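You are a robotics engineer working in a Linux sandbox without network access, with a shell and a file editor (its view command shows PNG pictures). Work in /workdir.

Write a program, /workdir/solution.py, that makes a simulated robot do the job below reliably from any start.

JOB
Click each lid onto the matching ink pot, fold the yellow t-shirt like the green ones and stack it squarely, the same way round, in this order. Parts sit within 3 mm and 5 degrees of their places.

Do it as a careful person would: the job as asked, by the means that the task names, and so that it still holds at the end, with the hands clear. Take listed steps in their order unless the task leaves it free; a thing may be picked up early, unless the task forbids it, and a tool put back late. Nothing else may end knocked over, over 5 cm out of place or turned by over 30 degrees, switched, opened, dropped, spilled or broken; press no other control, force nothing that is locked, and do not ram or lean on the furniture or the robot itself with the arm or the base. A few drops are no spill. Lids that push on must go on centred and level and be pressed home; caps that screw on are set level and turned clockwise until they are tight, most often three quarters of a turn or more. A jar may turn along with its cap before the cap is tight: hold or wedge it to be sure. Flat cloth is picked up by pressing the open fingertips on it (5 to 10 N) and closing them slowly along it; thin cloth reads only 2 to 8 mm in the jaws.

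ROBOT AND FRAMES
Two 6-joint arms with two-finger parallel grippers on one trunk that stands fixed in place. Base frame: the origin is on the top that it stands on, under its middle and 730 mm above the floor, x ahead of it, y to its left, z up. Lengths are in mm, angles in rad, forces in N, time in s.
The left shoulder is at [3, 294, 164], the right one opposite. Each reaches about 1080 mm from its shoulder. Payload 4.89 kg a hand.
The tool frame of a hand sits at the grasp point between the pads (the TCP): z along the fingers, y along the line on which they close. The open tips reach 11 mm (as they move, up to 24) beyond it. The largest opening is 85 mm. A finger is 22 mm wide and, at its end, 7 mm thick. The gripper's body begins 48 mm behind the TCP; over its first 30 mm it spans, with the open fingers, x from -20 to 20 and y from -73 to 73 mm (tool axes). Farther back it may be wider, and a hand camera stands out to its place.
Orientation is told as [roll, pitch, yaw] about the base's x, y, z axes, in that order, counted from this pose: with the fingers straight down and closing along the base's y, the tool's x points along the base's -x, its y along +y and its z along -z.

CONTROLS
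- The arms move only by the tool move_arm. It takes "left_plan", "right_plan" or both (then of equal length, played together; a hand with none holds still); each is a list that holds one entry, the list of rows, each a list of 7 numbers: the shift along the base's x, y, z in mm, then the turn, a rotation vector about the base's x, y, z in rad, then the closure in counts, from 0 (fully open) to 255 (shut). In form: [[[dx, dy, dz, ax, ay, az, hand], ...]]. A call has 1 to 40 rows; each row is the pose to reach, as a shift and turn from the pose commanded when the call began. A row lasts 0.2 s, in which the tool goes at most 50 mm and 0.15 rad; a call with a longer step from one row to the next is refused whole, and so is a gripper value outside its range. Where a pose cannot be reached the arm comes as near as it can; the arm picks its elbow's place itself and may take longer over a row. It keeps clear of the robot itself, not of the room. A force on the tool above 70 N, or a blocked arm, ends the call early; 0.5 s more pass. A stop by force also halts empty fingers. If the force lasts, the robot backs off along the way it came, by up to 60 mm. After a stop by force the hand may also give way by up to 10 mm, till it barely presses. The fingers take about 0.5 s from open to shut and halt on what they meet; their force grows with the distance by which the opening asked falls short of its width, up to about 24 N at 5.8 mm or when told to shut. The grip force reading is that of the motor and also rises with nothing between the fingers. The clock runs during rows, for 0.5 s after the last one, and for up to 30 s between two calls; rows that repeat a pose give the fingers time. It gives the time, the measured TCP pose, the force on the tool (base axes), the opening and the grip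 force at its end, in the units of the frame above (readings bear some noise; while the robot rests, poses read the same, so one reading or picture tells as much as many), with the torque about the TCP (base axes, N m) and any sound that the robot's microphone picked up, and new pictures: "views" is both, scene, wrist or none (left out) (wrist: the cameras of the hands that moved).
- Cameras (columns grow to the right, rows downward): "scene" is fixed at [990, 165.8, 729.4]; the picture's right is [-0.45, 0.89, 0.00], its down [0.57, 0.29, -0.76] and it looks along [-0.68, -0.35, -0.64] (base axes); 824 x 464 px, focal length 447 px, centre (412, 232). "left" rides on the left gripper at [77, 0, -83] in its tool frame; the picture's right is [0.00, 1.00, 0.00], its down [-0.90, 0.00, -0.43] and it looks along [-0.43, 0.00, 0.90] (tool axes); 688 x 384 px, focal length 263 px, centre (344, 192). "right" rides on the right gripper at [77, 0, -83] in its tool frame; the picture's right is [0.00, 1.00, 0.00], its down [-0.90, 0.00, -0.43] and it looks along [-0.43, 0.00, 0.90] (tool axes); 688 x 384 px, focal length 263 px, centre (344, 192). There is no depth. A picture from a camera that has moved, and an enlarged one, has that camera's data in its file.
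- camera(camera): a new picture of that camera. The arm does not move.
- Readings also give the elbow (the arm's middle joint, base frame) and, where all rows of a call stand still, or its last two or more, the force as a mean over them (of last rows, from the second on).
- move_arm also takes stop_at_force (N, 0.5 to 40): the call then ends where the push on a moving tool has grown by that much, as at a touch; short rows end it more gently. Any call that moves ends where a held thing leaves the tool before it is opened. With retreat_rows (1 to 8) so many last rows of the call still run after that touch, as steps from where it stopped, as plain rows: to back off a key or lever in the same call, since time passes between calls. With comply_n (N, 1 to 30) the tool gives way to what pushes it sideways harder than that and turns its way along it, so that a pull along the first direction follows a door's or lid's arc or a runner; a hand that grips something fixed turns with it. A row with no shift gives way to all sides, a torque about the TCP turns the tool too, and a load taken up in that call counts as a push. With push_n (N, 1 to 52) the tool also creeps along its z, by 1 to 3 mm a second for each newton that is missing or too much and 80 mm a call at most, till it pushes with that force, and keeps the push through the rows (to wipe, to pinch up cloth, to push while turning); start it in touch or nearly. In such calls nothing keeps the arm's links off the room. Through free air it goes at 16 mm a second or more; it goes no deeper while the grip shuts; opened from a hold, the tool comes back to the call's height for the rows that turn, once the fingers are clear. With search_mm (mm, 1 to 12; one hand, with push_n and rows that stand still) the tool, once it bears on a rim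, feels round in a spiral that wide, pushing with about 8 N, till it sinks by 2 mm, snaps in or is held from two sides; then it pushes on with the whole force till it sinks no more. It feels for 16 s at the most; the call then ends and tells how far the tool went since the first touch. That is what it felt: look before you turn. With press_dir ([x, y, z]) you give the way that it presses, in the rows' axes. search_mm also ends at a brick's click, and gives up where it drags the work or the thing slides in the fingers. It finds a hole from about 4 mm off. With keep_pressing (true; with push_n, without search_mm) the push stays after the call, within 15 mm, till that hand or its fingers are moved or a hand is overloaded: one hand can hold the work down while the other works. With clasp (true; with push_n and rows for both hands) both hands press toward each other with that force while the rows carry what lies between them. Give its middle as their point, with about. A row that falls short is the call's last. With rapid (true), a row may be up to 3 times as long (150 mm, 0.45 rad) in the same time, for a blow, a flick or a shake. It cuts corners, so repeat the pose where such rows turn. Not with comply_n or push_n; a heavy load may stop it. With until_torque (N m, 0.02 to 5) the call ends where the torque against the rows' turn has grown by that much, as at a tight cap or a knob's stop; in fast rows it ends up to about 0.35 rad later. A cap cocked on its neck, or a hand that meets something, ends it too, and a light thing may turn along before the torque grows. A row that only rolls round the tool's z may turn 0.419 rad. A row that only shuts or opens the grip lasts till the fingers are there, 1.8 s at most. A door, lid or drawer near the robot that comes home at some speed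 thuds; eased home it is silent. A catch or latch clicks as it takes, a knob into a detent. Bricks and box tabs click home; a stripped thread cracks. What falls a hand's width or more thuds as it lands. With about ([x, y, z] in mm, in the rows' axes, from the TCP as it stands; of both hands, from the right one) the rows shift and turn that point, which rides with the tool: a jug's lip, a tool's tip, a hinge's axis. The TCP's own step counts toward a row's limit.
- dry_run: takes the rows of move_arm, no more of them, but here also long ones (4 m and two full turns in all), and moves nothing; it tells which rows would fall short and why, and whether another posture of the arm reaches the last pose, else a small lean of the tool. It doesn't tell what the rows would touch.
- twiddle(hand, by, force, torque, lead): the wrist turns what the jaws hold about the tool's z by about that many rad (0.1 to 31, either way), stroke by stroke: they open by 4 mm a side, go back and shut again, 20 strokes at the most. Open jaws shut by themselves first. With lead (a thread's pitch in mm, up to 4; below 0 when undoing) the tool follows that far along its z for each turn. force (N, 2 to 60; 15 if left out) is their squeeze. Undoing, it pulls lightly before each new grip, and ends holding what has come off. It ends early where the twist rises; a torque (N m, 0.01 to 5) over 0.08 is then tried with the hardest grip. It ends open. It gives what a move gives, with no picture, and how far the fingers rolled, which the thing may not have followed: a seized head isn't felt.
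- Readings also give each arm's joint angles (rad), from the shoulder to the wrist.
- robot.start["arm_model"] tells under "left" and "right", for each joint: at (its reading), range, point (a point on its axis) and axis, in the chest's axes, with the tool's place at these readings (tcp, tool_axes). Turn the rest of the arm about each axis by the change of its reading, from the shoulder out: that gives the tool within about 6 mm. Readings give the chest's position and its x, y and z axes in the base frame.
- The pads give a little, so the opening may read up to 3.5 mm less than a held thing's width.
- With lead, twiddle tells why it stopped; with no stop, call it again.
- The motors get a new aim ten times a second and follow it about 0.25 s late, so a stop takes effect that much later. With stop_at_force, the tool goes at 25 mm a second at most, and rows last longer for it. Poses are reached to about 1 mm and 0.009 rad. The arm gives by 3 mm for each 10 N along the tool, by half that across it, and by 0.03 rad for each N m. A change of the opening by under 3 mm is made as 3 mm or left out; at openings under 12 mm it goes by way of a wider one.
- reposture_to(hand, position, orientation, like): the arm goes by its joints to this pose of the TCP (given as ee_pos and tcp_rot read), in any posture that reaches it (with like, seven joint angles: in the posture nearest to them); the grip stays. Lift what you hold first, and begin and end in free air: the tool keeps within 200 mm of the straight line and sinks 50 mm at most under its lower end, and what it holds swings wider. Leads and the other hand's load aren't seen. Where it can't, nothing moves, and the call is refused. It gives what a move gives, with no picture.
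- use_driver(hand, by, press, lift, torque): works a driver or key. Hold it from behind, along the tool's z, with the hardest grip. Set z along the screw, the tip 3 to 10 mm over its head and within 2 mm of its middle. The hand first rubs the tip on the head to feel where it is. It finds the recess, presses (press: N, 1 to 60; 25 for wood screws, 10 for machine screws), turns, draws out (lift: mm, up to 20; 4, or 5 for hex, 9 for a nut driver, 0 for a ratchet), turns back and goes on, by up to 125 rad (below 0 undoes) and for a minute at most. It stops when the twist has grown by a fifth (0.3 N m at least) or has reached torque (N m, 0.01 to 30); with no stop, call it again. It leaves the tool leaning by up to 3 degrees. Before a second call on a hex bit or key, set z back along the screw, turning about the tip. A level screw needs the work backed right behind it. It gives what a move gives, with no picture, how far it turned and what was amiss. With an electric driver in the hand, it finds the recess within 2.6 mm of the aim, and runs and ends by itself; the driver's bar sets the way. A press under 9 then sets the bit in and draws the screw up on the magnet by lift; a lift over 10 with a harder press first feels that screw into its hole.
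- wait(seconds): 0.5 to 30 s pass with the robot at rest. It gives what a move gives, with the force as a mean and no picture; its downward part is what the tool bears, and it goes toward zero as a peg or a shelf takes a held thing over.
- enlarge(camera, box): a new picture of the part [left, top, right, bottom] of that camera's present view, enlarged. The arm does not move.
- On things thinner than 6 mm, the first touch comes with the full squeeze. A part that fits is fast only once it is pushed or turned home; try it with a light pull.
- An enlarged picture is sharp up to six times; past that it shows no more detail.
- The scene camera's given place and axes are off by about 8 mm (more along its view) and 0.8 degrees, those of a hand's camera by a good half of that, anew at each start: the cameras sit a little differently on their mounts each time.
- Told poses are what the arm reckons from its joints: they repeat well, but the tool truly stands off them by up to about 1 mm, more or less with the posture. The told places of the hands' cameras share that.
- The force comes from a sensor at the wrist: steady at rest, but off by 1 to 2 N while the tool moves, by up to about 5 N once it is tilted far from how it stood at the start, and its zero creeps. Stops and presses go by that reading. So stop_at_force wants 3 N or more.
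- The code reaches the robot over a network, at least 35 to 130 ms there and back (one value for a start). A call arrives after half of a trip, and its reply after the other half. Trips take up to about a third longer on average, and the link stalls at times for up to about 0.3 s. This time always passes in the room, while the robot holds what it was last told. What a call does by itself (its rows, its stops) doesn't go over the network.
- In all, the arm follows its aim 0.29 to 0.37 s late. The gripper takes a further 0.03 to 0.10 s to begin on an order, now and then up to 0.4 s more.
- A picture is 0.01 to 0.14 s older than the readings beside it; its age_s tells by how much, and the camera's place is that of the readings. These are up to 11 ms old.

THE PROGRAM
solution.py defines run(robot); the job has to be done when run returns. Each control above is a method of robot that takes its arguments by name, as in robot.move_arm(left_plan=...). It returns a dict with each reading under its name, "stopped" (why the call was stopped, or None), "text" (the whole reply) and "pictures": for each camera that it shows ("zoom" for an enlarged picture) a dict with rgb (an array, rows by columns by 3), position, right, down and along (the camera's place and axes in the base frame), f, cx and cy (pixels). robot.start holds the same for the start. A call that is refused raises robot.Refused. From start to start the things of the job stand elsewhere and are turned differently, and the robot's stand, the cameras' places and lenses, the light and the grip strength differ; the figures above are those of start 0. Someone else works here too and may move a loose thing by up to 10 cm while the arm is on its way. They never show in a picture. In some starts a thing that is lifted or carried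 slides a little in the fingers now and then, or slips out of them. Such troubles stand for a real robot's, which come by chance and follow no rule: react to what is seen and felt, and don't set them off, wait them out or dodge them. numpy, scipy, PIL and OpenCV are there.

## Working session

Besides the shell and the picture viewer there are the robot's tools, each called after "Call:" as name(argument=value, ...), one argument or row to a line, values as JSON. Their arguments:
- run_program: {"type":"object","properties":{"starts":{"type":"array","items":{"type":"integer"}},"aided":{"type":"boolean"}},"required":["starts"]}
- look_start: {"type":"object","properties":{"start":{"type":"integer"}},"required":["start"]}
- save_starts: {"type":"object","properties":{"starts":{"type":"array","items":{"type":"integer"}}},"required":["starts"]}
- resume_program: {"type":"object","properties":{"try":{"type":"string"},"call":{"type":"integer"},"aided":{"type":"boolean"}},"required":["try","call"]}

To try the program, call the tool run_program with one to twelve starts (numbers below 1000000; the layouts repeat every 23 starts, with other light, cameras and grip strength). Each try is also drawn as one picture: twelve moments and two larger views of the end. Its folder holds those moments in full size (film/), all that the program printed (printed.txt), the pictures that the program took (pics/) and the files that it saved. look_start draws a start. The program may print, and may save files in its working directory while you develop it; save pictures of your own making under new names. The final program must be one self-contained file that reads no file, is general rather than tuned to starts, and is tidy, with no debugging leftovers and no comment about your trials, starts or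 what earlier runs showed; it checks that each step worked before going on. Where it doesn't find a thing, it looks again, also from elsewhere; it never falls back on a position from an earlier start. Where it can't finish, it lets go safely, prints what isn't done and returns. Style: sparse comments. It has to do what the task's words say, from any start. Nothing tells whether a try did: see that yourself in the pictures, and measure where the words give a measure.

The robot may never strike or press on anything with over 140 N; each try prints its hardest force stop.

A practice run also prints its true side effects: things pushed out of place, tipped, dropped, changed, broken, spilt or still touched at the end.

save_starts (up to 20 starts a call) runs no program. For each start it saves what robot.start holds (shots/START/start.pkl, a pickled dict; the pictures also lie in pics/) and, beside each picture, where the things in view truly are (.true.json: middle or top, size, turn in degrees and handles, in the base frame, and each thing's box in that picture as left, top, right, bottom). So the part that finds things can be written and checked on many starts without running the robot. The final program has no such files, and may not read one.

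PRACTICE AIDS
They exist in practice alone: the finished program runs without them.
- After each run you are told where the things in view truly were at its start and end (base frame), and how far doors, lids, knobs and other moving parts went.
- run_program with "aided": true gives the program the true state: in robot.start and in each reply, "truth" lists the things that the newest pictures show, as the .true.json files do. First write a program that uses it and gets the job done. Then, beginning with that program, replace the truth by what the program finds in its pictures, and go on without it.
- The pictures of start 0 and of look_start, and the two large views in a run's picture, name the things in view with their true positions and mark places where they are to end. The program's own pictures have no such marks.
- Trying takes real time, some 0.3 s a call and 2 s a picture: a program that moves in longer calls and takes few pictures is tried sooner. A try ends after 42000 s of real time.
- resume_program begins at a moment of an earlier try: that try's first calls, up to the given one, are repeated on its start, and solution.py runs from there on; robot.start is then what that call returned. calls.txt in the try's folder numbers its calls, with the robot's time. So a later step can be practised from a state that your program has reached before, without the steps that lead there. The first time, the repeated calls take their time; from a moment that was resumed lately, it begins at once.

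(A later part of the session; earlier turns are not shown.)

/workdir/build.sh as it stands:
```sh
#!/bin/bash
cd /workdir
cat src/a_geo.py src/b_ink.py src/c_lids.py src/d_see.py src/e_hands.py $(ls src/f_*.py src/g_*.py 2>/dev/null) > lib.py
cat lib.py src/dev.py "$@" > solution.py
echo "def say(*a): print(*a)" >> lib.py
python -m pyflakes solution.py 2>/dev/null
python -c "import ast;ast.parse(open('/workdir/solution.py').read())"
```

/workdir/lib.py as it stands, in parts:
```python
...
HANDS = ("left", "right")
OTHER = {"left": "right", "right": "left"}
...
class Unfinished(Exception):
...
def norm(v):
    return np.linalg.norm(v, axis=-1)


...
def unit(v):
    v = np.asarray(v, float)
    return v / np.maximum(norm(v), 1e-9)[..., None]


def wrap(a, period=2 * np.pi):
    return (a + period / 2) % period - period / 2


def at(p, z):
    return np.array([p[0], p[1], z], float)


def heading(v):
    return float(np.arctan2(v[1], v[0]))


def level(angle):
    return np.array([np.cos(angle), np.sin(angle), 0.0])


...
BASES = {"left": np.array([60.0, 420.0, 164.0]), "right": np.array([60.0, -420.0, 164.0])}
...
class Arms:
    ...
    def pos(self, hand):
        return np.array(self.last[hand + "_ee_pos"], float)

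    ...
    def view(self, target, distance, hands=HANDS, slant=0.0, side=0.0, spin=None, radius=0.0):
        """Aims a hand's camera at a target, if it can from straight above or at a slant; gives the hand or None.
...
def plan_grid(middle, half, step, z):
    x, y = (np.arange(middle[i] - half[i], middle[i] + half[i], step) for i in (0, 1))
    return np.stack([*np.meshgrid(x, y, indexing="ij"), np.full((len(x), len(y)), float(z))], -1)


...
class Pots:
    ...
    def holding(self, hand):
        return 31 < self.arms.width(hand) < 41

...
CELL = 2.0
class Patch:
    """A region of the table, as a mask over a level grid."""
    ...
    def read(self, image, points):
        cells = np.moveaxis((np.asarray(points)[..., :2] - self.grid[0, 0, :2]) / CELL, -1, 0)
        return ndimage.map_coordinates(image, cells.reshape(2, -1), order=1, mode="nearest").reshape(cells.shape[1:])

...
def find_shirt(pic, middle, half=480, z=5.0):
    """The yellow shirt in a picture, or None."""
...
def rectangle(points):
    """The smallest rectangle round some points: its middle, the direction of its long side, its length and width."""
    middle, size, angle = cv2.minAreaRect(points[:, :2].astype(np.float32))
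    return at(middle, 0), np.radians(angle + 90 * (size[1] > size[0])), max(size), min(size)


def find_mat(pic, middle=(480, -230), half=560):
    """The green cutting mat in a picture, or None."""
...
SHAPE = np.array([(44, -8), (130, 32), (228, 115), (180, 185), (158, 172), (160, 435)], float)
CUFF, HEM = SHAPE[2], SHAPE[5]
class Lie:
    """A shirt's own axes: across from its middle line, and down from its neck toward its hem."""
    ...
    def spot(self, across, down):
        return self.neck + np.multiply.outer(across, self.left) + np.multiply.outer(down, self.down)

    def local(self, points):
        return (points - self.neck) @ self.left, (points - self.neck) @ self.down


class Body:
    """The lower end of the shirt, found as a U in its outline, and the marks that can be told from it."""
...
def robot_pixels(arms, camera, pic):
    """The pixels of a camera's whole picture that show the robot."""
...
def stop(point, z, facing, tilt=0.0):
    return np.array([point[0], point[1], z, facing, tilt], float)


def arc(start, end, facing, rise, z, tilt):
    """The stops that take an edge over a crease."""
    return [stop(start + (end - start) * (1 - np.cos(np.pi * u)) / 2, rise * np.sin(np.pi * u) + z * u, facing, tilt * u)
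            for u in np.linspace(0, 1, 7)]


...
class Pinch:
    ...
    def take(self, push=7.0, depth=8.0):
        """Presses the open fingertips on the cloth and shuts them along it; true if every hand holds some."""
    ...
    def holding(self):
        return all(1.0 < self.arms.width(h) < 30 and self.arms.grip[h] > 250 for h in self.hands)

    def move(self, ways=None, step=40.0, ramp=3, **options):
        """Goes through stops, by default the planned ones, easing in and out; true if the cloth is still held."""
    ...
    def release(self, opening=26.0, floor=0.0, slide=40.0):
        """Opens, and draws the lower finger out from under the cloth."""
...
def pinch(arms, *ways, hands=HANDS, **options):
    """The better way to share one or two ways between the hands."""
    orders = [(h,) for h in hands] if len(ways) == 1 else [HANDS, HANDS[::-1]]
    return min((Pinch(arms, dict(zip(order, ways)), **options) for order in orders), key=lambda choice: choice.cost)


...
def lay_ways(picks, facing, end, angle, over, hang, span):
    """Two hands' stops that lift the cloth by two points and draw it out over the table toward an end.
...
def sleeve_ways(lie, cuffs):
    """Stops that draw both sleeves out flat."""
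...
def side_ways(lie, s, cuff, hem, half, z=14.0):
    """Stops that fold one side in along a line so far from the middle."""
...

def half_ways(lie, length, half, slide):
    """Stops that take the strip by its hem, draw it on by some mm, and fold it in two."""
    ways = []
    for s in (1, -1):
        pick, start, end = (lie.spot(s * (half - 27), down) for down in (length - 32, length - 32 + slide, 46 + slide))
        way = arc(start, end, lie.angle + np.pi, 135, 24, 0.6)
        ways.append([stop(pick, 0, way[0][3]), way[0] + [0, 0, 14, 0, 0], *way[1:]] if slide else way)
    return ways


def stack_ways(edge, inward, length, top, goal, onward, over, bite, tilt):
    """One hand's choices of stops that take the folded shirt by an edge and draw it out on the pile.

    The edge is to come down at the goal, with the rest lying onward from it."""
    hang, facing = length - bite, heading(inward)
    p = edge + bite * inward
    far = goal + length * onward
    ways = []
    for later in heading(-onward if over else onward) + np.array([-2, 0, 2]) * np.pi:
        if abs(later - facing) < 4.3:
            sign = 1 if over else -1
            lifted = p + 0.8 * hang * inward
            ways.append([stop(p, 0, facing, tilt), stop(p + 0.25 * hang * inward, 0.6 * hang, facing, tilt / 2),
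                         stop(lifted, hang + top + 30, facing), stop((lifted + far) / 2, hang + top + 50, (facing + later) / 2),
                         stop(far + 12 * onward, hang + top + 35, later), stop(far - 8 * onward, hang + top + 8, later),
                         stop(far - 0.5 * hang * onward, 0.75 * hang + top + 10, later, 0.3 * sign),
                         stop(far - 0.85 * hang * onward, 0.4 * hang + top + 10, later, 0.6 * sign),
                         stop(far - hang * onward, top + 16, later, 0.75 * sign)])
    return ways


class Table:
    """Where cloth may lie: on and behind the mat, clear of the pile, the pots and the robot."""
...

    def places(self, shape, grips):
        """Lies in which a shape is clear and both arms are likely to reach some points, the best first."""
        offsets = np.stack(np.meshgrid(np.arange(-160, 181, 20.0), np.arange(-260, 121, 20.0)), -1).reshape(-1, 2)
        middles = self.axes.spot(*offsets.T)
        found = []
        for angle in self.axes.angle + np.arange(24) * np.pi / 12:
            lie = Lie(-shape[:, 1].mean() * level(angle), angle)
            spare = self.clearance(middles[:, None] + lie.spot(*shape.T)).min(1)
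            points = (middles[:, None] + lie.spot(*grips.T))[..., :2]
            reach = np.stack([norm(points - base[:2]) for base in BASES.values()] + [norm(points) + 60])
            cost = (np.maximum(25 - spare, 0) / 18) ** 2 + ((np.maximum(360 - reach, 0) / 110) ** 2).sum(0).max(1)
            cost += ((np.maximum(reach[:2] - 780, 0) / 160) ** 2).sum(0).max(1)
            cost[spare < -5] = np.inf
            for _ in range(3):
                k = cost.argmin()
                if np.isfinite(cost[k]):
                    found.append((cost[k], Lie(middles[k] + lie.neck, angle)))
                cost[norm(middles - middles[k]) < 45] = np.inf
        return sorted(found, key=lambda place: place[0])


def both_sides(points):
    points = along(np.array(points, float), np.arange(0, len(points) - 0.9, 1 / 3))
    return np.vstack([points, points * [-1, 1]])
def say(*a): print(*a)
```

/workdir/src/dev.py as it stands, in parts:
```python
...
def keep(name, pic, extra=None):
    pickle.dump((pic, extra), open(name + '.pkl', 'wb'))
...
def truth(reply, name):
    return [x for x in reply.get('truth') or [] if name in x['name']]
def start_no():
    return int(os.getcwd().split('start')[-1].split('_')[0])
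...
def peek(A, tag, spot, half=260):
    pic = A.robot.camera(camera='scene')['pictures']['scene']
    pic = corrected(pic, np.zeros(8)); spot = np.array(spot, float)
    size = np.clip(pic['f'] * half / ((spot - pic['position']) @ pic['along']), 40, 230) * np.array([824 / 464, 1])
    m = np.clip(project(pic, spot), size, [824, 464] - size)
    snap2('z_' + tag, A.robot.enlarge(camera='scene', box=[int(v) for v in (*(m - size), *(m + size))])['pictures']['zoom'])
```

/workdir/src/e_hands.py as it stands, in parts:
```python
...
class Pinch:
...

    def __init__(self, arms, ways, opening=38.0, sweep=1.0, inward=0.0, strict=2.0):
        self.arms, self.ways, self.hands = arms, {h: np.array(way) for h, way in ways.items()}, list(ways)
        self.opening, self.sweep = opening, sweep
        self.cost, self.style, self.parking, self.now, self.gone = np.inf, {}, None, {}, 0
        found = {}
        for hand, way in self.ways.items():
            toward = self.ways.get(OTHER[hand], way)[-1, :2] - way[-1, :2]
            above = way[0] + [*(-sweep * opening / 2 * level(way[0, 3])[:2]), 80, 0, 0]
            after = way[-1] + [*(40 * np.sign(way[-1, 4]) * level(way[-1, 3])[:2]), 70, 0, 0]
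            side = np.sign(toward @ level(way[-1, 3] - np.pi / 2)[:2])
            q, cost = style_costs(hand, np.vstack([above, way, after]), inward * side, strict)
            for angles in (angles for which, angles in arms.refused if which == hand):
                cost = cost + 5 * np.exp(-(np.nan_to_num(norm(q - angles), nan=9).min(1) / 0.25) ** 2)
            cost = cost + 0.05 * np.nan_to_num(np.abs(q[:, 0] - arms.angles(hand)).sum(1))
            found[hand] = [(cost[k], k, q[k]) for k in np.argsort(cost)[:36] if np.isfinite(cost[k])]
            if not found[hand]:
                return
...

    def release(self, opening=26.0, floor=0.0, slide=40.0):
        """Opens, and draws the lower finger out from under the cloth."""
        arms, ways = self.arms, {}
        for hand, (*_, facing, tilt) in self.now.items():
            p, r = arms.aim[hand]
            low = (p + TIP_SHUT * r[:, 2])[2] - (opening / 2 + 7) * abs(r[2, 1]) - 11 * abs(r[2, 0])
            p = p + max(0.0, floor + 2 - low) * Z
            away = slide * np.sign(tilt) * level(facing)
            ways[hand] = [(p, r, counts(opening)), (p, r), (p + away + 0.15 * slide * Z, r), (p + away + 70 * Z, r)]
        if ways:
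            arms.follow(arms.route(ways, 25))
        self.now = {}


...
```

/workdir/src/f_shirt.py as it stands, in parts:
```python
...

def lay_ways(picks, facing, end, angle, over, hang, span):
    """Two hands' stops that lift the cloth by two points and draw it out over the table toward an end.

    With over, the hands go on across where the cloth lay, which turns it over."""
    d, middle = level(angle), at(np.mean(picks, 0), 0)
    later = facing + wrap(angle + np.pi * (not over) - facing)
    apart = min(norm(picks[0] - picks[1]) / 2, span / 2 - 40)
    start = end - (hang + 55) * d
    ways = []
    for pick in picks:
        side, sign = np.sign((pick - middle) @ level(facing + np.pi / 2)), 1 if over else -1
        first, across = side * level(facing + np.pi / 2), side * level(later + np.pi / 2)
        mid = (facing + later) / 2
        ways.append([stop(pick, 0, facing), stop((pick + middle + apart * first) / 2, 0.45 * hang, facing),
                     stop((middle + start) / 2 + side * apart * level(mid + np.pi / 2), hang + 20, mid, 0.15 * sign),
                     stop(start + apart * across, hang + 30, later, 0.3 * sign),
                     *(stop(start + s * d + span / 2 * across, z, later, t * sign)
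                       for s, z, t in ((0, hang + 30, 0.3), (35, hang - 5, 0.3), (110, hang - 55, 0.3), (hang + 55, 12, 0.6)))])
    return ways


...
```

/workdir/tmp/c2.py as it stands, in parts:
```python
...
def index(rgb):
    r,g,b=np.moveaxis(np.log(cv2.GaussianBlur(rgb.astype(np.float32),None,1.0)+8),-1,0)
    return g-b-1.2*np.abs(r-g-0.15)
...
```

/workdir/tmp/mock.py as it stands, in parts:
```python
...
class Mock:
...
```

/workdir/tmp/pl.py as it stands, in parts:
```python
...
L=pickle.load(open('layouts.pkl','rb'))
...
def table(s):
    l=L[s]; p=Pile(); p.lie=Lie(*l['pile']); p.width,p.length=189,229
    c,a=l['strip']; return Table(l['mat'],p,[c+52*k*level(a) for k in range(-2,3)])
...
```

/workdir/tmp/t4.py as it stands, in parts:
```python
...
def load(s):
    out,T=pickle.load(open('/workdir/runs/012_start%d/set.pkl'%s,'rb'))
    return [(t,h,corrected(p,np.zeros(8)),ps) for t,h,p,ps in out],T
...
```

```bash
cd /workdir && python - <<'EOF'
p='src/f_shirt.py'; s=open(p).read()
a=s.index('def half_ways'); b=s.index('def stack_ways')
s=s[:a]+'''def half_ways(lie, length, half, fold, slide):
    """Stops that take the strip by its hem, draw it on by some mm, and fold it over so far below the neck."""
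    ways, grip = [], length - 30
    for s in (1, -1):
        pick, start, end = (lie.spot(s * (half - 27), down) for down in (grip, grip + slide, 2 * fold + 14 - grip + slide))
        way = arc(start, end, lie.angle + np.pi, 135, 24, 0.6)
        ways.append([stop(pick, 0, way[0][3]), way[0] + [0, 0, 14, 0, 0], *way[1:]] if slide else way)
    return ways


'''+s[b:]
s=s.replace('def places(self, shape, grips):','def places(self, shape, grips, turns):')
s=s.replace('self.axes.angle + np.arange(24) * np.pi / 12:','self.axes.angle + np.array(turns):')
s=s.replace('np.arange(-160, 181, 20.0), np.arange(-260, 121, 20.0)','np.arange(-160, 181, 10.0), np.arange(-260, 121, 10.0)')
open(p,'w').write(s)
EOF
cat > src/g_job.py <<'EOF'


# ---------------------------------------------------------------- the shirt

FLAT = both_sides([*SHAPE, (0, HEM[1])])
HUNG = both_sides([(0, 0), (235, 0), (235, 45), (160, 75), (160, 330), (0, 330)])
HALF = 97.0


def cheapest(choices, enough=1.5):
    """The best of some (extra cost, function that plans a pinch), which are tried in their order."""
    best, least = None, np.inf
    for extra, plan in sorted(choices, key=lambda choice: choice[0]):
        if least < extra + enough:
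            break
        choice = plan()
        if choice.cost + extra < least:
            best, least = choice, choice.cost + extra
    return best, least


class Shirt:
    def __init__(self, arms, pots):
        self.arms, self.pots = arms, pots
        self.table = self.pile = self.spot = self.goals = None

    def picture(self, spot, distance, radius, hands=HANDS):
        hand = self.arms.view(at(spot, 0), distance, hands, radius=radius) or "scene"
        pic = self.arms.picture(hand)
        return {**pic, "robot": robot_pixels(self.arms, hand, pic)}

    def look(self, distance=570, radius=230, z=5.0, tag=''):
        """The shirt's outline, seen whole if that can be done."""
        best = None
        for attempt in range(4):
            pic = self.picture(self.spot, distance + 40 * attempt, radius + 25 * attempt, HANDS[::1 if attempt % 2 else -1])
            shirt = find_shirt(pic, self.spot, z=z)
            devlook(self, tag, pic, shirt)  # dev
            if shirt is None:
                pic = self.arms.picture("scene")
                seen = find_shirt(pic, (420, -330), 600, 15.0)
                self.spot = self.spot if seen is None else seen.middle
                continue
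            self.spot = shirt.middle
            best = shirt if best is None or shirt.cut < best.cut else best
            if best.cut < 25:
                break
        if best is None:
            raise Unfinished("the yellow shirt was not found")
        return best

    def survey(self):
        pic = self.arms.picture("scene")
        mat = rectangle(find_mat(pic).outline)
        self.pile = devpile(self)  # dev
        self.table = Table(mat, self.pile, self.pots)
        seen = find_shirt(pic, (420, -330), 600, 30.0)
        self.spot = seen.middle if seen else self.table.axes.spot(-350, -200)

    # spreading

    def fetch(self, shirt, tip, outward):
        """Drags the shirt by one tip to where both hands reach it."""
        axes, pick = self.table.axes, tip - 20 * outward
        choices = []
        for extra, goal in ((0, axes.spot(90, -25)), (1, axes.spot(90, 40)), (2, axes.spot(30, 0))):
            via = (pick + goal) / 2
            for base in BASES.values():
                via = via + max(0.0, 280 - norm((via - base)[:2])) * unit(at(via - base, 0))
            for skew in (0, 0.5, -0.5, 1.0, -1.0):
                first = heading(outward) + np.pi / 2 + skew
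                for share in (1, 0.5):
                    last = first + share * wrap(heading(goal - shirt.middle) - heading(outward))
                    way = [stop(pick, 0, first), stop(pick + 0.1 * (via - pick), 60, first), stop(via, 100, (first + last) / 2), stop(goal, 15, last)]
                    choices.append((extra + 2 * abs(skew) + 2 * (1 - share), partial(pinch, self.arms, way, opening=50, sweep=0)))
        grip, cost = cheapest(choices)
        say('fetch', cost, pick)  # dev
        if grip is None:
            raise Unfinished("the shirt is out of reach")
        if grip.take():
            grip.move()
            self.spot = grip.tips(grip.hands[0]) + 170 * unit(shirt.middle - grip.tips(grip.hands[0]))
        grip.release(40)

    def hang_and_lay(self, grip, span):
        """Lifts, stretches the edge between the hands, and lays the cloth; gives the width of that edge."""
        width = 0.0
        if grip.take() and grip.move({h: way[1:4] for h, way in grip.ways.items()}):
            ways = grip.ways
            out = {h: np.r_[unit(ways[h][4, :2] - ways[OTHER[h]][4, :2]), 0, 0, 0] for h in HANDS}
            grip.move({h: [ways[h][4] + 30 * out[h]] for h in HANDS}, step=5, ramp=1, stop_at_force=3.5)
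            width = norm(grip.tips("left") - grip.tips("right"))
            say('span', width, span)  # dev
            devpeek(self, 'hang', (grip.tips("left") + grip.tips("right")) / 2 - 200 * Z)  # dev
            if grip.holding():
                later = {h: ways[h][4:] + (width - 6 - span) / 2 * out[h] for h in HANDS}
                grip.move({h: way[:3] for h, way in later.items()}, step=18)
                grip.move({h: way[3:] for h, way in later.items()}, step=32)
            self.spot = at(np.mean([way[[5, 7], :2] for way in ways.values()], (0, 1)), 0)
        grip.release()
        return width

    def by_cuffs(self, shirt):
        tips = shirt.tips()
        pair = max(((a, b) for a in tips for b in tips), key=lambda ab: norm(ab[0][0] - ab[1][0]) + 200 * (ab[0][2] + ab[1][2]))
        picks = [tip - 20 * outward for tip, outward, _ in pair]
        facing = heading(picks[0] - picks[1]) + np.pi / 2
        facing += np.pi * (level(facing) @ self.table.axes.down < 0)
        places = self.table.places(HUNG, both_sides([(215, 15), (140, 310)]), np.pi + np.array([0, -0.15, 0.15, -0.3, 0.3]))
        choices = [(cost + abs(wrap(lie.angle - self.table.axes.angle - np.pi)),
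                    partial(pinch, self.arms, *lay_ways(picks, facing, lie.neck, lie.angle + np.pi, True, 330, 445), opening=46, sweep=0, inward=0.3))
                   for cost, lie in places[:6]]
        grip, cost = cheapest(choices) if norm(picks[0] - picks[1]) > 260 else (None, np.inf)
        say('cuffs', cost, picks, grip and grip.ways['left'][-1])  # dev
        if grip is None:
            self.fetch(shirt, *min(pair, key=lambda tip: tip[0] @ self.table.axes.down)[:2])
        else:
            self.hang_and_lay(grip, 445)

    def fold_cost(self, lie, limit=np.inf):
        cost = 0.0
        for plan in (partial(self.plan_side, lie, s, lie.spot(s * CUFF[0], CUFF[1]), lie.spot(s * HEM[0], HEM[1])) for s in (-1, 1)):
            cost += plan()[1] if cost < limit else 0
        return cost + (self.plan_half(lie, HEM[1], HALF)[1] if cost < limit else 0)

    def by_hem(self, body, over):
        lie = body.lie
        picks = [body.hem[s] - 18 * s * lie.left - 24 * lie.down for s in (1, -1)]
        if self.goals is None:
            places = self.table.places(FLAT, both_sides([(200, 125), (135, 420)]), np.arange(-2, 4) * 0.13)[:9]
            self.goals = sorted(((cost + self.fold_cost(goal), goal) for cost, goal in places), key=lambda goal: goal[0])
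            say('goals', [(round(c, 1), g.neck[:2], round(g.angle, 2)) for c, g in self.goals])  # dev
        aside = [(cost + 30, goal) for cost, goal in self.table.places(HUNG, both_sides([(135, 20), (135, 320)]), [1.3, -1.3, 1.8, -1.8])]
        choices = [(cost, partial(pinch, self.arms, *lay_ways(picks, lie.angle + np.pi, goal.spot(0, HEM[1] - 24), goal.angle, over, 415, 284), inward=0.3))
                   for cost, goal in self.goals + aside if np.isfinite(cost)]
        grip, cost = cheapest(choices)
        say('hem', cost, over, picks, grip and grip.ways['left'][-1])  # dev
        if grip is None:
            return False
        self.hang_and_lay(grip, 284)
        return True

    def spread(self):
        """Lays the shirt out flat on its front."""
        turned = False
        for attempt in range(7):
            shirt = self.look(*(() if attempt else (420, 130, 12.0)), tag='spread')
            body = Body(shirt)
            say('body', round(body.fit, 2), body.collar, round(body.length), body.print, shirt.area)  # dev
            if body.fit > 0.86 and body.collar and body.length > 385 and body.print < 400:
                return body
            if body.fit < 0.86 or not self.by_hem(body, body.print > 400 or not turned):
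                self.by_cuffs(shirt)
            turned = body.fit > 0.86
        raise Unfinished("the shirt could not be spread out")

    # folding

    def smooth_sleeves(self, body):
        grip = pinch(self.arms, *sleeve_ways(body.lie, body.cuff))
        say('sleeves', grip.cost)  # dev
        if grip.take():
            grip.move(step=8, ramp=1, stop_at_force=3.5)
        grip.release()

    def plan_side(self, lie, s, cuff, hem, z=14.0):
        """Pinches that fold one side in: with both hands at once if they can, else one after the other."""
        ways = side_ways(lie, s, cuff, hem, HALF, z)
        both, cost = cheapest([(up / 30, partial(pinch, self.arms, *side_ways(lie, s, cuff, hem - up * lie.down, HALF, z))) for up in (0, 50)])
        if cost < 7 and not SINGLE:
            return [both], cost
        grips = [pinch(self.arms, way) for way in ways]
        return grips, 7 + sum(grip.cost for grip in grips)

    def plan_half(self, lie, length, half):
        return cheapest([(slide / 80, partial(pinch, self.arms, *half_ways(lie, length, half, self.pile.length - 8, slide), opening=44, inward=0.3, strict=1.5))
                         for slide in (40, 80, 120)])

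    def fold(self, body):
        lie = body.lie
        if SLEEVES:
            self.smooth_sleeves(body)
            body = Body(self.look(tag='sleeves'))
            lie = body.lie
        for k, s in enumerate((-1, 1)):
            grips, cost = self.plan_side(lie, s, body.cuff[s], body.hem[s], 14.0 + 6 * k)
            say('side', s, len(grips), cost)  # dev
            for grip in grips:
                if grip.take():
                    grip.move(step=22)
                grip.release()
            shirt = self.look(tag='side')
            edge = shirt.outline * [1, 1, 0]
            across, down = lie.local(edge)
            body.cuff[1] = edge[np.argmax(across - 0.25 * down - 999 * (down > 240))]
            body.hem[1] = edge[np.argmax(across + down)]
        lie, length, half = strip_of(shirt, lie)
        grip, cost = self.plan_half(lie, length, half)
        say('half', cost, length, half)  # dev
        if grip.take(depth=12):
            grip.move(step=30)
            devpeek(self, 'half', lie.spot(0, 200.))  # dev
        grip.release(30)
        self.spot = lie.spot(0, 180.0)
        return lie

    def stack(self, lie):
        shirt = self.look(400, 150, 15.0, tag='half')
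        lie, length, half = strip_of(shirt, lie)
        length += 8
        pile = self.pile
        say('stack', length, half)  # dev
        if BYFOLD:
            ways = stack_ways(lie.spot(0, length - 8), -lie.down, length, pile.top, pile.lie.spot(0, length / 2), -pile.lie.down, True, BITE, TILT)
        else:
            ways = stack_ways(lie.spot(0, 0.0), lie.down, length, pile.top, pile.lie.spot(0, 8 - length / 2), pile.lie.down, True, BITE + 25, TILT)
        grip, cost = cheapest([(0, partial(pinch, self.arms, way, opening=75 + 10 * (not BYFOLD), strict=6)) for way in ways], 0)
        say('carry', cost)  # dev
        if grip.take(8, 8 if TILT else 22):
            devpeek(self, 'bite', grip.tips(grip.hands[0]), 150)  # dev
            grip.move({h: way[1:5] for h, way in grip.ways.items()}, step=30)
            devpeek(self, 'carry', grip.tips(grip.hands[0]) - 100 * Z, 200)  # dev
            grip.move({h: way[5:] for h, way in grip.ways.items()}, step=18)
            devpeek(self, 'laid', pile.lie.neck + 50 * Z, 200)  # dev
        grip.release(36, pile.top, 60)
        self.spot = pile.lie.neck
        self.look(400, 150, 55.0, tag='end')
        devpeek(self, 'end', pile.lie.neck + 50 * Z, 170)  # dev


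def strip_of(shirt, lie):
    """The axes, length and half width of a shirt with its sides folded in, which lies roughly along some axes."""
    edge = shirt.outline * [1, 1, 0]
    across, down = lie.local(shirt.points * [1, 1, 0])
    rows = np.linspace(down.min() + 45, down.max() - 35, 12)
    sides = np.array([(across[np.abs(down - row) < 3].min(), across[np.abs(down - row) < 3].max()) for row in rows])
    slope, offset = np.polyfit(rows, sides.mean(1), 1)
    lie = Lie(lie.spot(offset, 0.0), lie.angle + np.arctan(slope))
    across, down = lie.local(edge)
    top = down[np.abs(across) < 60].min() + 8
    end = np.median(down[(np.abs(across) < 70) & (down > down.max() - 40)])
    return Lie(lie.spot(0, top), lie.angle), end - top, np.median(np.diff(sides)) / 2
EOF
sed -i '1i from functools import partial\n' src/a_geo.py
cat > src/x4.py <<'EOF'
LAYOUTS = pickle.load(open('/workdir/tmp/layouts.pkl', 'rb')) if False else None
N = [0]
def devlook(self, tag, pic, shirt):
    N[0] += 1
    r = self.arms.last
    t = truth(self.arms.robot.last_camera, 'yellow') if hasattr(self.arms.robot, 'last_camera') else []
    keep('v_%02d%s' % (N[0], tag), pic, t)
    say('look', N[0], tag, 't=%.0f' % r['time_s'], shirt and (shirt.cut, shirt.middle), t and {k: v for k, v in t[0].items() if k in ('own_corners', 'lies_open', 'neck', 'top_z', 'size', 'yaw')})
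def devpeek(self, tag, spot, half=260):
    N[0] += 1
    peek(self.arms, '%02d%s' % (N[0], tag), spot, half)
class Spy:
    def __init__(s, robot): s.r = robot; s.last_camera = {}
    def __getattr__(s, k): return getattr(s.r, k)
    def camera(s, **k):
        s.last_camera = s.r.camera(**k); return s.last_camera
class Pile: pass
def devpile(self):
    mat = rectangle(find_mat(self.arms.picture('scene')).outline)
    p = Pile(); p.lie = Lie(mat[0], 0); p.width, p.length, p.top = 189, 229, 42
    guess = Table(mat, p, []).axes.spot(-350, 95)
    pic = self.picture(guess, 450, 170, ('right',))
    t = max(truth(self.arms.robot.last_camera, 'folded green'), key=lambda x: x['centre'][2])
    keep('pile', pic, t)
    p.lie = Lie(t['centre'], np.radians(t['yaw'] - 90))
    return p
def run(robot):
    global SINGLE, SLEEVES, BYFOLD, BITE, TILT
    s = start_no()
    SINGLE, SLEEVES, BYFOLD, BITE = s in (12, 4), s in (2, 9, 0, 5, 4, 20), s not in (17, 20, 15), 45
    TILT = 0 if s in (19, 3, 20, 9) else -0.7
    A = Arms(Spy(robot))
    P = Pots(A); P.survey()
    S = Shirt(A, list(P.pots.values()))
    S.survey()
    S.stack(S.fold(S.spread()))
EOF
./build.sh src/x4.py
cat > tmp/mk.py <<'EOF'
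from pl import *
import lib, time
from types import SimpleNamespace as NS
lib.SINGLE=False; lib.SLEEVES=True; lib.BYFOLD=True; lib.BITE=45; lib.TILT=-0.7
np.set_printoptions(precision=1,suppress=True,linewidth=200)
T0=time.time()
lib.odd=lambda r:''; lib.devpeek=lambda *a:0
lib.say=lambda *a: a[0] in ('move','span') or print('  [%d]'%(time.time()-T0),*[x if not isinstance(x,dict) else {k:v[0] for k,v in x.items()} for x in a])
def patch(poly):
    grid=plan_grid(poly.mean(0),(400,400),CELL,0); m=np.zeros(grid.shape[:2],np.uint8)
    cv2.fillPoly(m,[np.round((poly[:,:2]-grid[0,0,:2])/CELL)[:,::-1].astype(np.int32)],1)
    return Patch(m>0,grid,np.full(m.shape+(3,),200,np.uint8),m>-1)
def sym(lie,pts): pts=np.array(pts,float); pts=np.vstack([pts,pts[::-1]*[-1,1]]); return lie.spot(*pts.T)
for s in eval(sys.argv[1]):
    print('==',s); A=Arms(Mock(s)); S=Shirt(A,[]); S.table=table(s); S.pile=S.table.pile; S.pile.top=42; ax=S.table.axes
    oc=np.array(L[s]['oc']); heap=at(L[s]['heap'],0)
    e=unit(at(oc[2]-oc[3],0)); tip=heap-120*e
    S.fetch(NS(middle=heap),tip,-e)
    a=ax.spot(100,-20.); b=a+420*unit(heap-a); n=np.cross(Z,unit(b-a))
    S.by_cuffs(patch(np.array([a,(a+b)/2+100*n,b,(a+b)/2-100*n])))
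    end=(at(A.pos('left'),0)+at(A.pos('right'),0))/2; ang=heading(A.pos('left')-A.pos('right'))-np.pi/2
    T=Lie(end-40*level(ang),ang+np.pi)
    S.by_hem(Body(patch(sym(T,[(0,0), (235, 0), (235, 45), (160, 75), (160, 330), (0, 330)]))),True)
    lie=S.goals[0][1]
    body=Body(patch(sym(lie,[(0,4),*SHAPE]))); seq=[sym(lie,[(0,4),*SHAPE])]*2+[sym(lie,[(0,4),(44,-8),(93,15),(93,435)]),sym(lie,[(0,84),(44,72),(93,95),(93,300)])]*2
    S.look=lambda *a,**k: patch(seq.pop(0))
    S.stack(S.fold(body))
EOF
cd tmp; (python mk.py "[0,5]" > o1.txt 2>&1) & python mk.py "[9,2]" > o2.txt 2>&1; wait; cut -c1-260 o1.txt o2.txt
```

```text
== 0
  [0] fetch 4.350664128181102 [  77.6 -621.6    0. ]
  [0] pinch {'right': array([1. , 0.6, 0.6, 1. ])} 
  [0] cuffs inf [array([ 196.9, -546.5,    0. ]), array([ 327.4, -188.2,    0. ])] None
  [0] fetch 3.734040598594672 [ 196.9 -546.5    0. ]
  [0] pinch {'right': array([0. , 0.6, 0. , 1. ])} 
  [21] goals [(np.float64(7.5), array([ 132.4, -215. ]), np.float64(0.13)), (np.float64(7.9), array([ 127.3, -239.7]), np.float64(0.26)), (np.float64(9.2), array([ 150.8, -200. ]), np.float64(0.0)), (np.float64(9.6), array([ 125.3, -283.5]), np.float64(0.39)),
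  [22] hem inf True [array([ 25.9, -15.6,   0. ]), array([153. , 238.6,   0. ])] None
  [22] sleeves 0.7761781855001053
  [22] pinch {'left': array([1., 0., 0., 1.]), 'right': array([ 0. , -0.3, -0.3,  1. ])} 
  [23] side -1 1 0.8870677476688245
  [23] pinch {'right': array([ 0. , -0.3, -0.3,  1. ]), 'left': array([0., 0., 0., 1.])} 
  [23] side 1 1 0.8104614911387618
  [23] pinch {'right': array([1. , 0. , 0.3, 0.5]), 'left': array([1., 0., 0., 1.])} 
  [25] half 4.404422842789523 434.3641195703021 93.03201232892107
  [25] pinch {'left': array([ 1. , -0.3, -0.8,  1. ]), 'right': array([ 0. ,  0.3, -0.3,  0.5])} 
  [25] stack 227.8969897571455 93.77096783693014
  [25] carry 1.2597844412444583
  [25] pinch {'right': array([0., 0., 0., 1.])} 
== 5
  [25] fetch 0.2194501291303939 [ 543.4 -638.     0. ]
  [25] pinch {'right': array([1., 0., 0., 1.])} 
  [25] cuffs 1.1519306947087138 [array([ 505.9, -441.4,    0. ]), array([360.9, -90.5,   0. ])] [369.8 168.8  12.    0.9   0.6]
  [25] pinch {'right': array([ 0. ,  0. , -0.3,  0.5]), 'left': array([0. , 0. , 0.3, 1. ])} 
  [49] goals [(np.float64(4.7), array([ 288.2, -278.8]), np.float64(0.79)), (np.float64(4.8), array([ 257.5, -274. ]), np.float64(0.66)), (np.float64(5.0), array([ 293. , -309.5]), np.float64(0.92)), (np.float64(5.1), array([ 208.2, -260.3]), np.float64(0.53))
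  [50] hem 5.874510989146059 True [array([ 482.9, -283.9,    0. ]), array([ 257.3, -112. ,    0. ])] [478.4 112.3  12.    7.1   0.6]
  [50] pinch {'right': array([0. , 0. , 0. , 0.5]), 'left': array([0. , 0. , 0.3, 1. ])} 
  [50] sleeves 0.34658349240546915
  [50] pinch {'left': array([0., 0., 0., 1.]), 'right': array([1., 0., 0., 1.])} 
  [51] side -1 1 0.4419620084930841
  [51] pinch {'right': array([0., 0., 0., 1.]), 'left': array([1., 0., 0., 1.])} 
  [51] side 1 1 0.12182315785856912
  [51] pinch {'right': array([1., 0., 0., 1.]), 'left': array([0., 0., 0., 1.])} 
  [52] half 2.8579123936459974 434.6488450227788 93.33809511662429
  [52] pinch {'left': array([ 1. , -0.3, -0.3,  0.5]), 'right': array([0. , 0.3, 0.3, 0.5])} 
  [53] stack 227.68838354206832 93.33809511662429
  [53] carry 2.098082167997484
  [53] pinch {'right': array([0. , 0. , 0. , 0.5])} 
== 9
  [0] fetch 0.22144630651952496 [ 265.6 -706.7    0. ]
  [0] pinch {'right': array([1., 0., 0., 1.])} 
  [0] cuffs 3.5448363081525236 [array([ 406.9, -536.8,    0. ]), array([ 551. , -185.5,    0. ])] [744.8 -21.6  12.   -0.3   0.6]
  [0] pinch {'right': array([ 0. ,  0. , -0.3,  1. ]), 'left': array([0. , 0. , 0.6, 0.5])} 
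  [18] goals [(np.float64(6.7), array([ 227.4, -222. ]), np.float64(0.13)), (np.float64(7.0), array([ 222.3, -276.7]), np.float64(0.26)), (np.float64(7.2), array([ 172.3, -276.7]), np.float64(0.26)), (np.float64(7.4), array([ 180.3, -300.5]), np.float64(0.39))
  [19] hem 7.142022032055501 True [array([ 355.3, -284.9,    0. ]), array([437.4, -11.5,   0. ])] [616.5 -28.   12.    6.4   0.6]
  [19] pinch {'right': array([ 0. ,  0. , -0.3,  1. ]), 'left': array([0. , 0. , 0.3, 1. ])} 
  [19] sleeves 0.5036828440968413
  [19] pinch {'left': array([0., 0., 0., 1.]), 'right': array([1., 0., 0., 1.])} 
  [20] side -1 1 1.9053666452995
  [20] pinch {'right': array([0., 0., 0., 1.]), 'left': array([1. , 0.6, 0. , 1. ])} 
  [20] side 1 1 0.2930480542924144
  [20] pinch {'right': array([1., 0., 0., 1.]), 'left': array([ 0. ,  0. , -0.3,  1. ])} 
  [22] half 3.0099773090533617 434.36411957037114 93.03201232647129
  [22] pinch {'left': array([ 1. , -0.3, -0.3,  1. ]), 'right': array([0. , 0.3, 0.3, 0.5])} 
  [22] stack 227.89698975714558 93.77096783693025
  [22] carry 1.6863632880238866
  [22] pinch {'right': array([0. , 0. , 0. , 0.5])} 
== 2
  [22] fetch 0.3156225264862942 [ 228.8 -623.7    0. ]
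  [22] pinch {'right': array([1., 0., 0., 1.])} 
  [23] cuffs 2.9236630254085845 [array([ 349.3, -523.6,    0. ]), array([ 482.8, -168.9,    0. ])] [684.7   7.5  12.   -0.3   0.6]
  [23] pinch {'right': array([ 0. ,  0. , -0.3,  1. ]), 'left': array([0. , 0. , 0.3, 0.5])} 
  [40] goals [(np.float64(4.9), array([ 214.6, -232.3]), np.float64(0.27)), (np.float64(5.1), array([ 219.5, -207.6]), np.float64(0.14)), (np.float64(5.6), array([ 264.6, -231.8]), np.float64(0.27)), (np.float64(5.6), array([ 203.3, -296.2]), np.float64(0.4)),
  [41] hem 5.287358858699916 True [array([ 298.2, -263.1,    0. ]), array([376.3,  10.3,   0. ])] [572.9  14.2  12.    6.6   0.6]
  [41] pinch {'right': array([ 0. ,  0. , -0.3,  1. ]), 'left': array([0. , 0. , 0.3, 1. ])} 
  [41] sleeves 0.4746506539881536
  [41] pinch {'left': array([0., 0., 0., 1.]), 'right': array([1., 0., 0., 1.])} 
  [42] side -1 1 0.8205552448448323
  [42] pinch {'right': array([0., 0., 0., 1.]), 'left': array([1. , 0.3, 0. , 1. ])} 
  [42] side 1 1 0.2949793026028697
  [42] pinch {'right': array([1., 0., 0., 1.]), 'left': array([ 0. ,  0. , -0.3,  1. ])} 
  [44] half 3.002010088368552 434.6863302859109 94.0227438376447
  [44] pinch {'left': array([ 1. , -0.3, -0.3,  1. ]), 'right': array([0. , 0.3, 0.3, 0.5])} 
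  [44] stack 229.65446997032058 93.67509660372947
  [44] carry 1.310366166677358
  [44] pinch {'right': array([0., 0., 0., 1.])} 
Traceback (most recent call last):
  File "/workdir/tmp/mk.py", line 27, in <module>
    S.stack(S.fold(body))
    ~~~~~~~^^^^^^^^^^^^^^
  File "/workdir/lib.py", line 1678, in stack
    grip.release(36, pile.top, 60)
    ~~~~~~~~~~~~^^^^^^^^^^^^^^^^^^
  File "/workdir/lib.py", line 1330, in release
    arms.follow(arms.route(ways, 25))
    ~~~~~~~~~~~^^^^^^^^^^^^^^^^^^^^^^
  File "/workdir/lib.py", line 295, in follow
    self.last = self.robot.move_arm(**plans, **options)
                ~~~~~~~~~~~~~~~~~~~^^^^^^^^^^^^^^^^^^^^
  File "/workdir/tmp/mock.py", line 21, in move_arm
    assert np.isfinite(q).all(), 'reach'
           ~~~~~~~~~~~~~~~~~~^^
AssertionError: reach
```

```bash
cd /workdir && python - <<'EOF'
p='src/e_hands.py'; s=open(p).read()
s=s.replace('inward=0.0, strict=2.0):','inward=0.0, strict=2.0, slide=40.0):')
s=s.replace('self.opening, self.sweep = opening, sweep','self.opening, self.sweep, self.slide = opening, sweep, slide')
s=s.replace('[*(40 * np.sign(way[-1, 4])','[*(1.2 * slide * np.sign(way[-1, 4])')
s=s.replace('level(way[-1, 3])[:2]), 70, 0, 0]','level(way[-1, 3])[:2]), 80, 0, 0]')
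s=s.replace('def release(self, opening=26.0, floor=0.0, slide=40.0):','def release(self, opening=26.0, floor=0.0):')
s=s.replace('away = slide * np.sign(tilt)','away = self.slide * np.sign(tilt)').replace('0.15 * slide * Z','0.15 * self.slide * Z')
open(p,'w').write(s)
p='src/f_shirt.py'; s=open(p).read()
s=s.replace('def lay_ways(picks, facing, end, angle, over, hang, span):','def lay_ways(picks, facing, end, angle, over, hang, span, skews=(0, 0)):')
s=s.replace('    for pick in picks:\n','    for pick, skew in zip(picks, skews):\n')
s=s.replace('[stop(pick, 0, facing), stop((pick + middle + apart * first) / 2, 0.45 * hang, facing),','[stop(pick, 0, facing + skew), stop((pick + middle + apart * first) / 2, 0.45 * hang, facing + skew / 2),')
open(p,'w').write(s)
p='src/g_job.py'; s=open(p).read()
s=s.replace('def fetch(self, shirt, tip, outward):','def fetch(self, shirt, tip, outward, across=90):')
s=s.replace('((0, axes.spot(90, -25)), (1, axes.spot(90, 40)), (2, axes.spot(30, 0)))','((0, axes.spot(across, -25)), (1, axes.spot(across, 40)), (2, axes.spot(0.5 * across, 0)))')
a=s.index('    def by_cuffs'); b=s.index('    def fold_cost')
s=s[:a]+'''    def by_cuffs(self, shirt):
        axes, tips = self.table.axes, shirt.tips()
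        pair = max(((a, b) for a in tips for b in tips), key=lambda ab: norm(ab[0][0] - ab[1][0]) + 200 * (ab[0][2] + ab[1][2]))
        pair = sorted(pair, key=lambda tip: -tip[0] @ axes.left)
        picks = [tip - 20 * outward for tip, outward, _ in pair]
        if norm(picks[0] - picks[1]) < 260:
            return self.fetch(shirt, *min(pair, key=lambda tip: tip[0] @ axes.down)[:2])
        facing = heading(picks[0] - picks[1]) - np.pi / 2
        places = [place for skew in (0, -0.2, 0.2) for place in self.table.places(HUNG, both_sides([(215, 15), (140, 310)]), [np.pi + skew])]
        choices = [(cost + 5 * abs(wrap(lie.angle - axes.angle - np.pi)) + 3 * abs(skew),
                    partial(pinch, self.arms, *lay_ways(picks, facing, lie.neck, lie.angle + np.pi, True, 330, 445, (0, skew)), opening=46, sweep=0, inward=0.3))
                   for cost, lie in places for skew in (0, 0.7, -0.7)]
        grip, cost = cheapest(choices)
        say('cuffs', cost, picks, grip and grip.ways['left'][-1])  # dev
        if grip:
            self.hang_and_lay(grip, 445)
        elif norm(picks[0] - axes.spot(90, -25)) > norm(picks[1] - axes.spot(-170, -25)):
            self.fetch(shirt, *pair[0][:2])
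        else:
            self.fetch(shirt, *pair[1][:2], -170)

'''+s[b:]
s=s.replace('strict=6))','strict=6, slide=55))').replace('grip.release(36, pile.top, 60)','grip.release(36, pile.top)')
open(p,'w').write(s)
EOF
./build.sh src/x4.py; cd tmp; sed -i "s/a\[0\] in ('move','span')/a[0] in ('move','span','pinch','goals','stack')/" mk.py; (python mk.py "[0,3,15]" > o1.txt 2>&1) & python mk.py "[9,2,20]" > o2.txt 2>&1; wait; cut -c1-160 o1.txt o2.txt | grep -v "side\|sleeves"
```

```text
== 0
  [0] fetch 4.350664128181102 [  77.6 -621.6    0. ]
  [2] cuffs 9.175644922347395 [array([ 327.4, -188.2,    0. ]), array([ 196.9, -546.5,    0. ])] [579.6  12.5  12.    0.    0.6]
  [25] hem 10.800197741329018 True [array([ 287.3, -346.6,    0. ]), array([287.3, -62.6,   0. ])] [521.5 -21.   12.    6.4   0.6]
  [28] half 4.3720517535815 434.3641195703021 93.03201232892107
  [28] carry 1.2597844412444583
== 3
  [28] fetch 1.8695370823520299 [  81.  -686.4    0. ]
  [30] cuffs 6.979635921711175 [array([ 349.5, -157.2,    0. ]), array([ 215.5, -511.8,    0. ])] [604.   41.5  12.   -0.    0.6]
  [52] hem 8.987981677684775 True [array([ 307. , -318.6,    0. ]), array([311. , -34.6,   0. ])] [511.8   3.4  12.    6.5   0.6]
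  [55] half 4.495748966248014 436.1173513932762 93.59085465122811
  [55] carry 1.6580889863191195
== 15
  [56] fetch 0.21946012911910331 [ 462.1 -518.6    0. ]
  [57] cuffs 1.6367472051894887 [array([318.1, -31. ,   0. ]), array([ 463., -382.,    0.])] [371.6 269.9  12.    0.8   0.6]
  [80] hem 5.6075093642214595 True [array([ 423.4, -193.4,    0. ]), array([222.4,   6.7,   0. ])] [438.7 166.   12.    7.1   0.6]
  [83] half 2.4768763921860883 434.7923322728316 93.02071835937471
  [83] carry 2.1603373178122447
== 9
  [0] fetch 0.22144630651952496 [ 265.6 -706.7    0. ]
  [0] cuffs 3.67223762996719 [array([ 551. , -185.5,    0. ]), array([ 406.9, -536.8,    0. ])] [664.6 -14.5  12.   -0.    0.6]
  [19] hem 7.299506163851845 True [array([ 372.7, -379. ,    0. ]), array([372.7, -95. ,   0. ])] [616.5 -28.   12.    6.4   0.6]
  [22] half 3.0099773090533617 434.36411957037114 93.03201232647129
  [22] carry 1.6863632880238866
== 2
  [22] fetch 0.3156225264862942 [ 228.8 -623.7    0. ]
  [23] cuffs 2.7291290176778826 [array([ 482.8, -168.9,    0. ]), array([ 349.3, -523.6,    0. ])] [654.3  34.3  12.    0.    0.6]
  [42] hem 5.503237732841687 True [array([ 366.7, -333.4,    0. ]), array([362.7, -49.4,   0. ])] [572.9  14.2  12.    6.6   0.6]
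  [45] half 3.002010088368552 434.6863302859109 94.0227438376447
  [45] carry 1.490366166677358
== 20
  [45] fetch 1.998326569791016 [  97.1 -635.8    0. ]
  [46] cuffs 6.785061029268253 [array([ 385.4, -184.3,    0. ]), array([ 236.7, -535.3,    0. ])] [637.6  16.5  12.    0.    0.6]
  [67] hem 7.334993355027713 True [array([ 345.5, -347.1,    0. ]), array([345.5, -63.1,   0. ])] [536.   -2.8  12.    6.5   0.6]
  [70] half 4.3277848679997195 434.6134449868496 93.75583365978244
  [71] carry 1.2505379308428097
```

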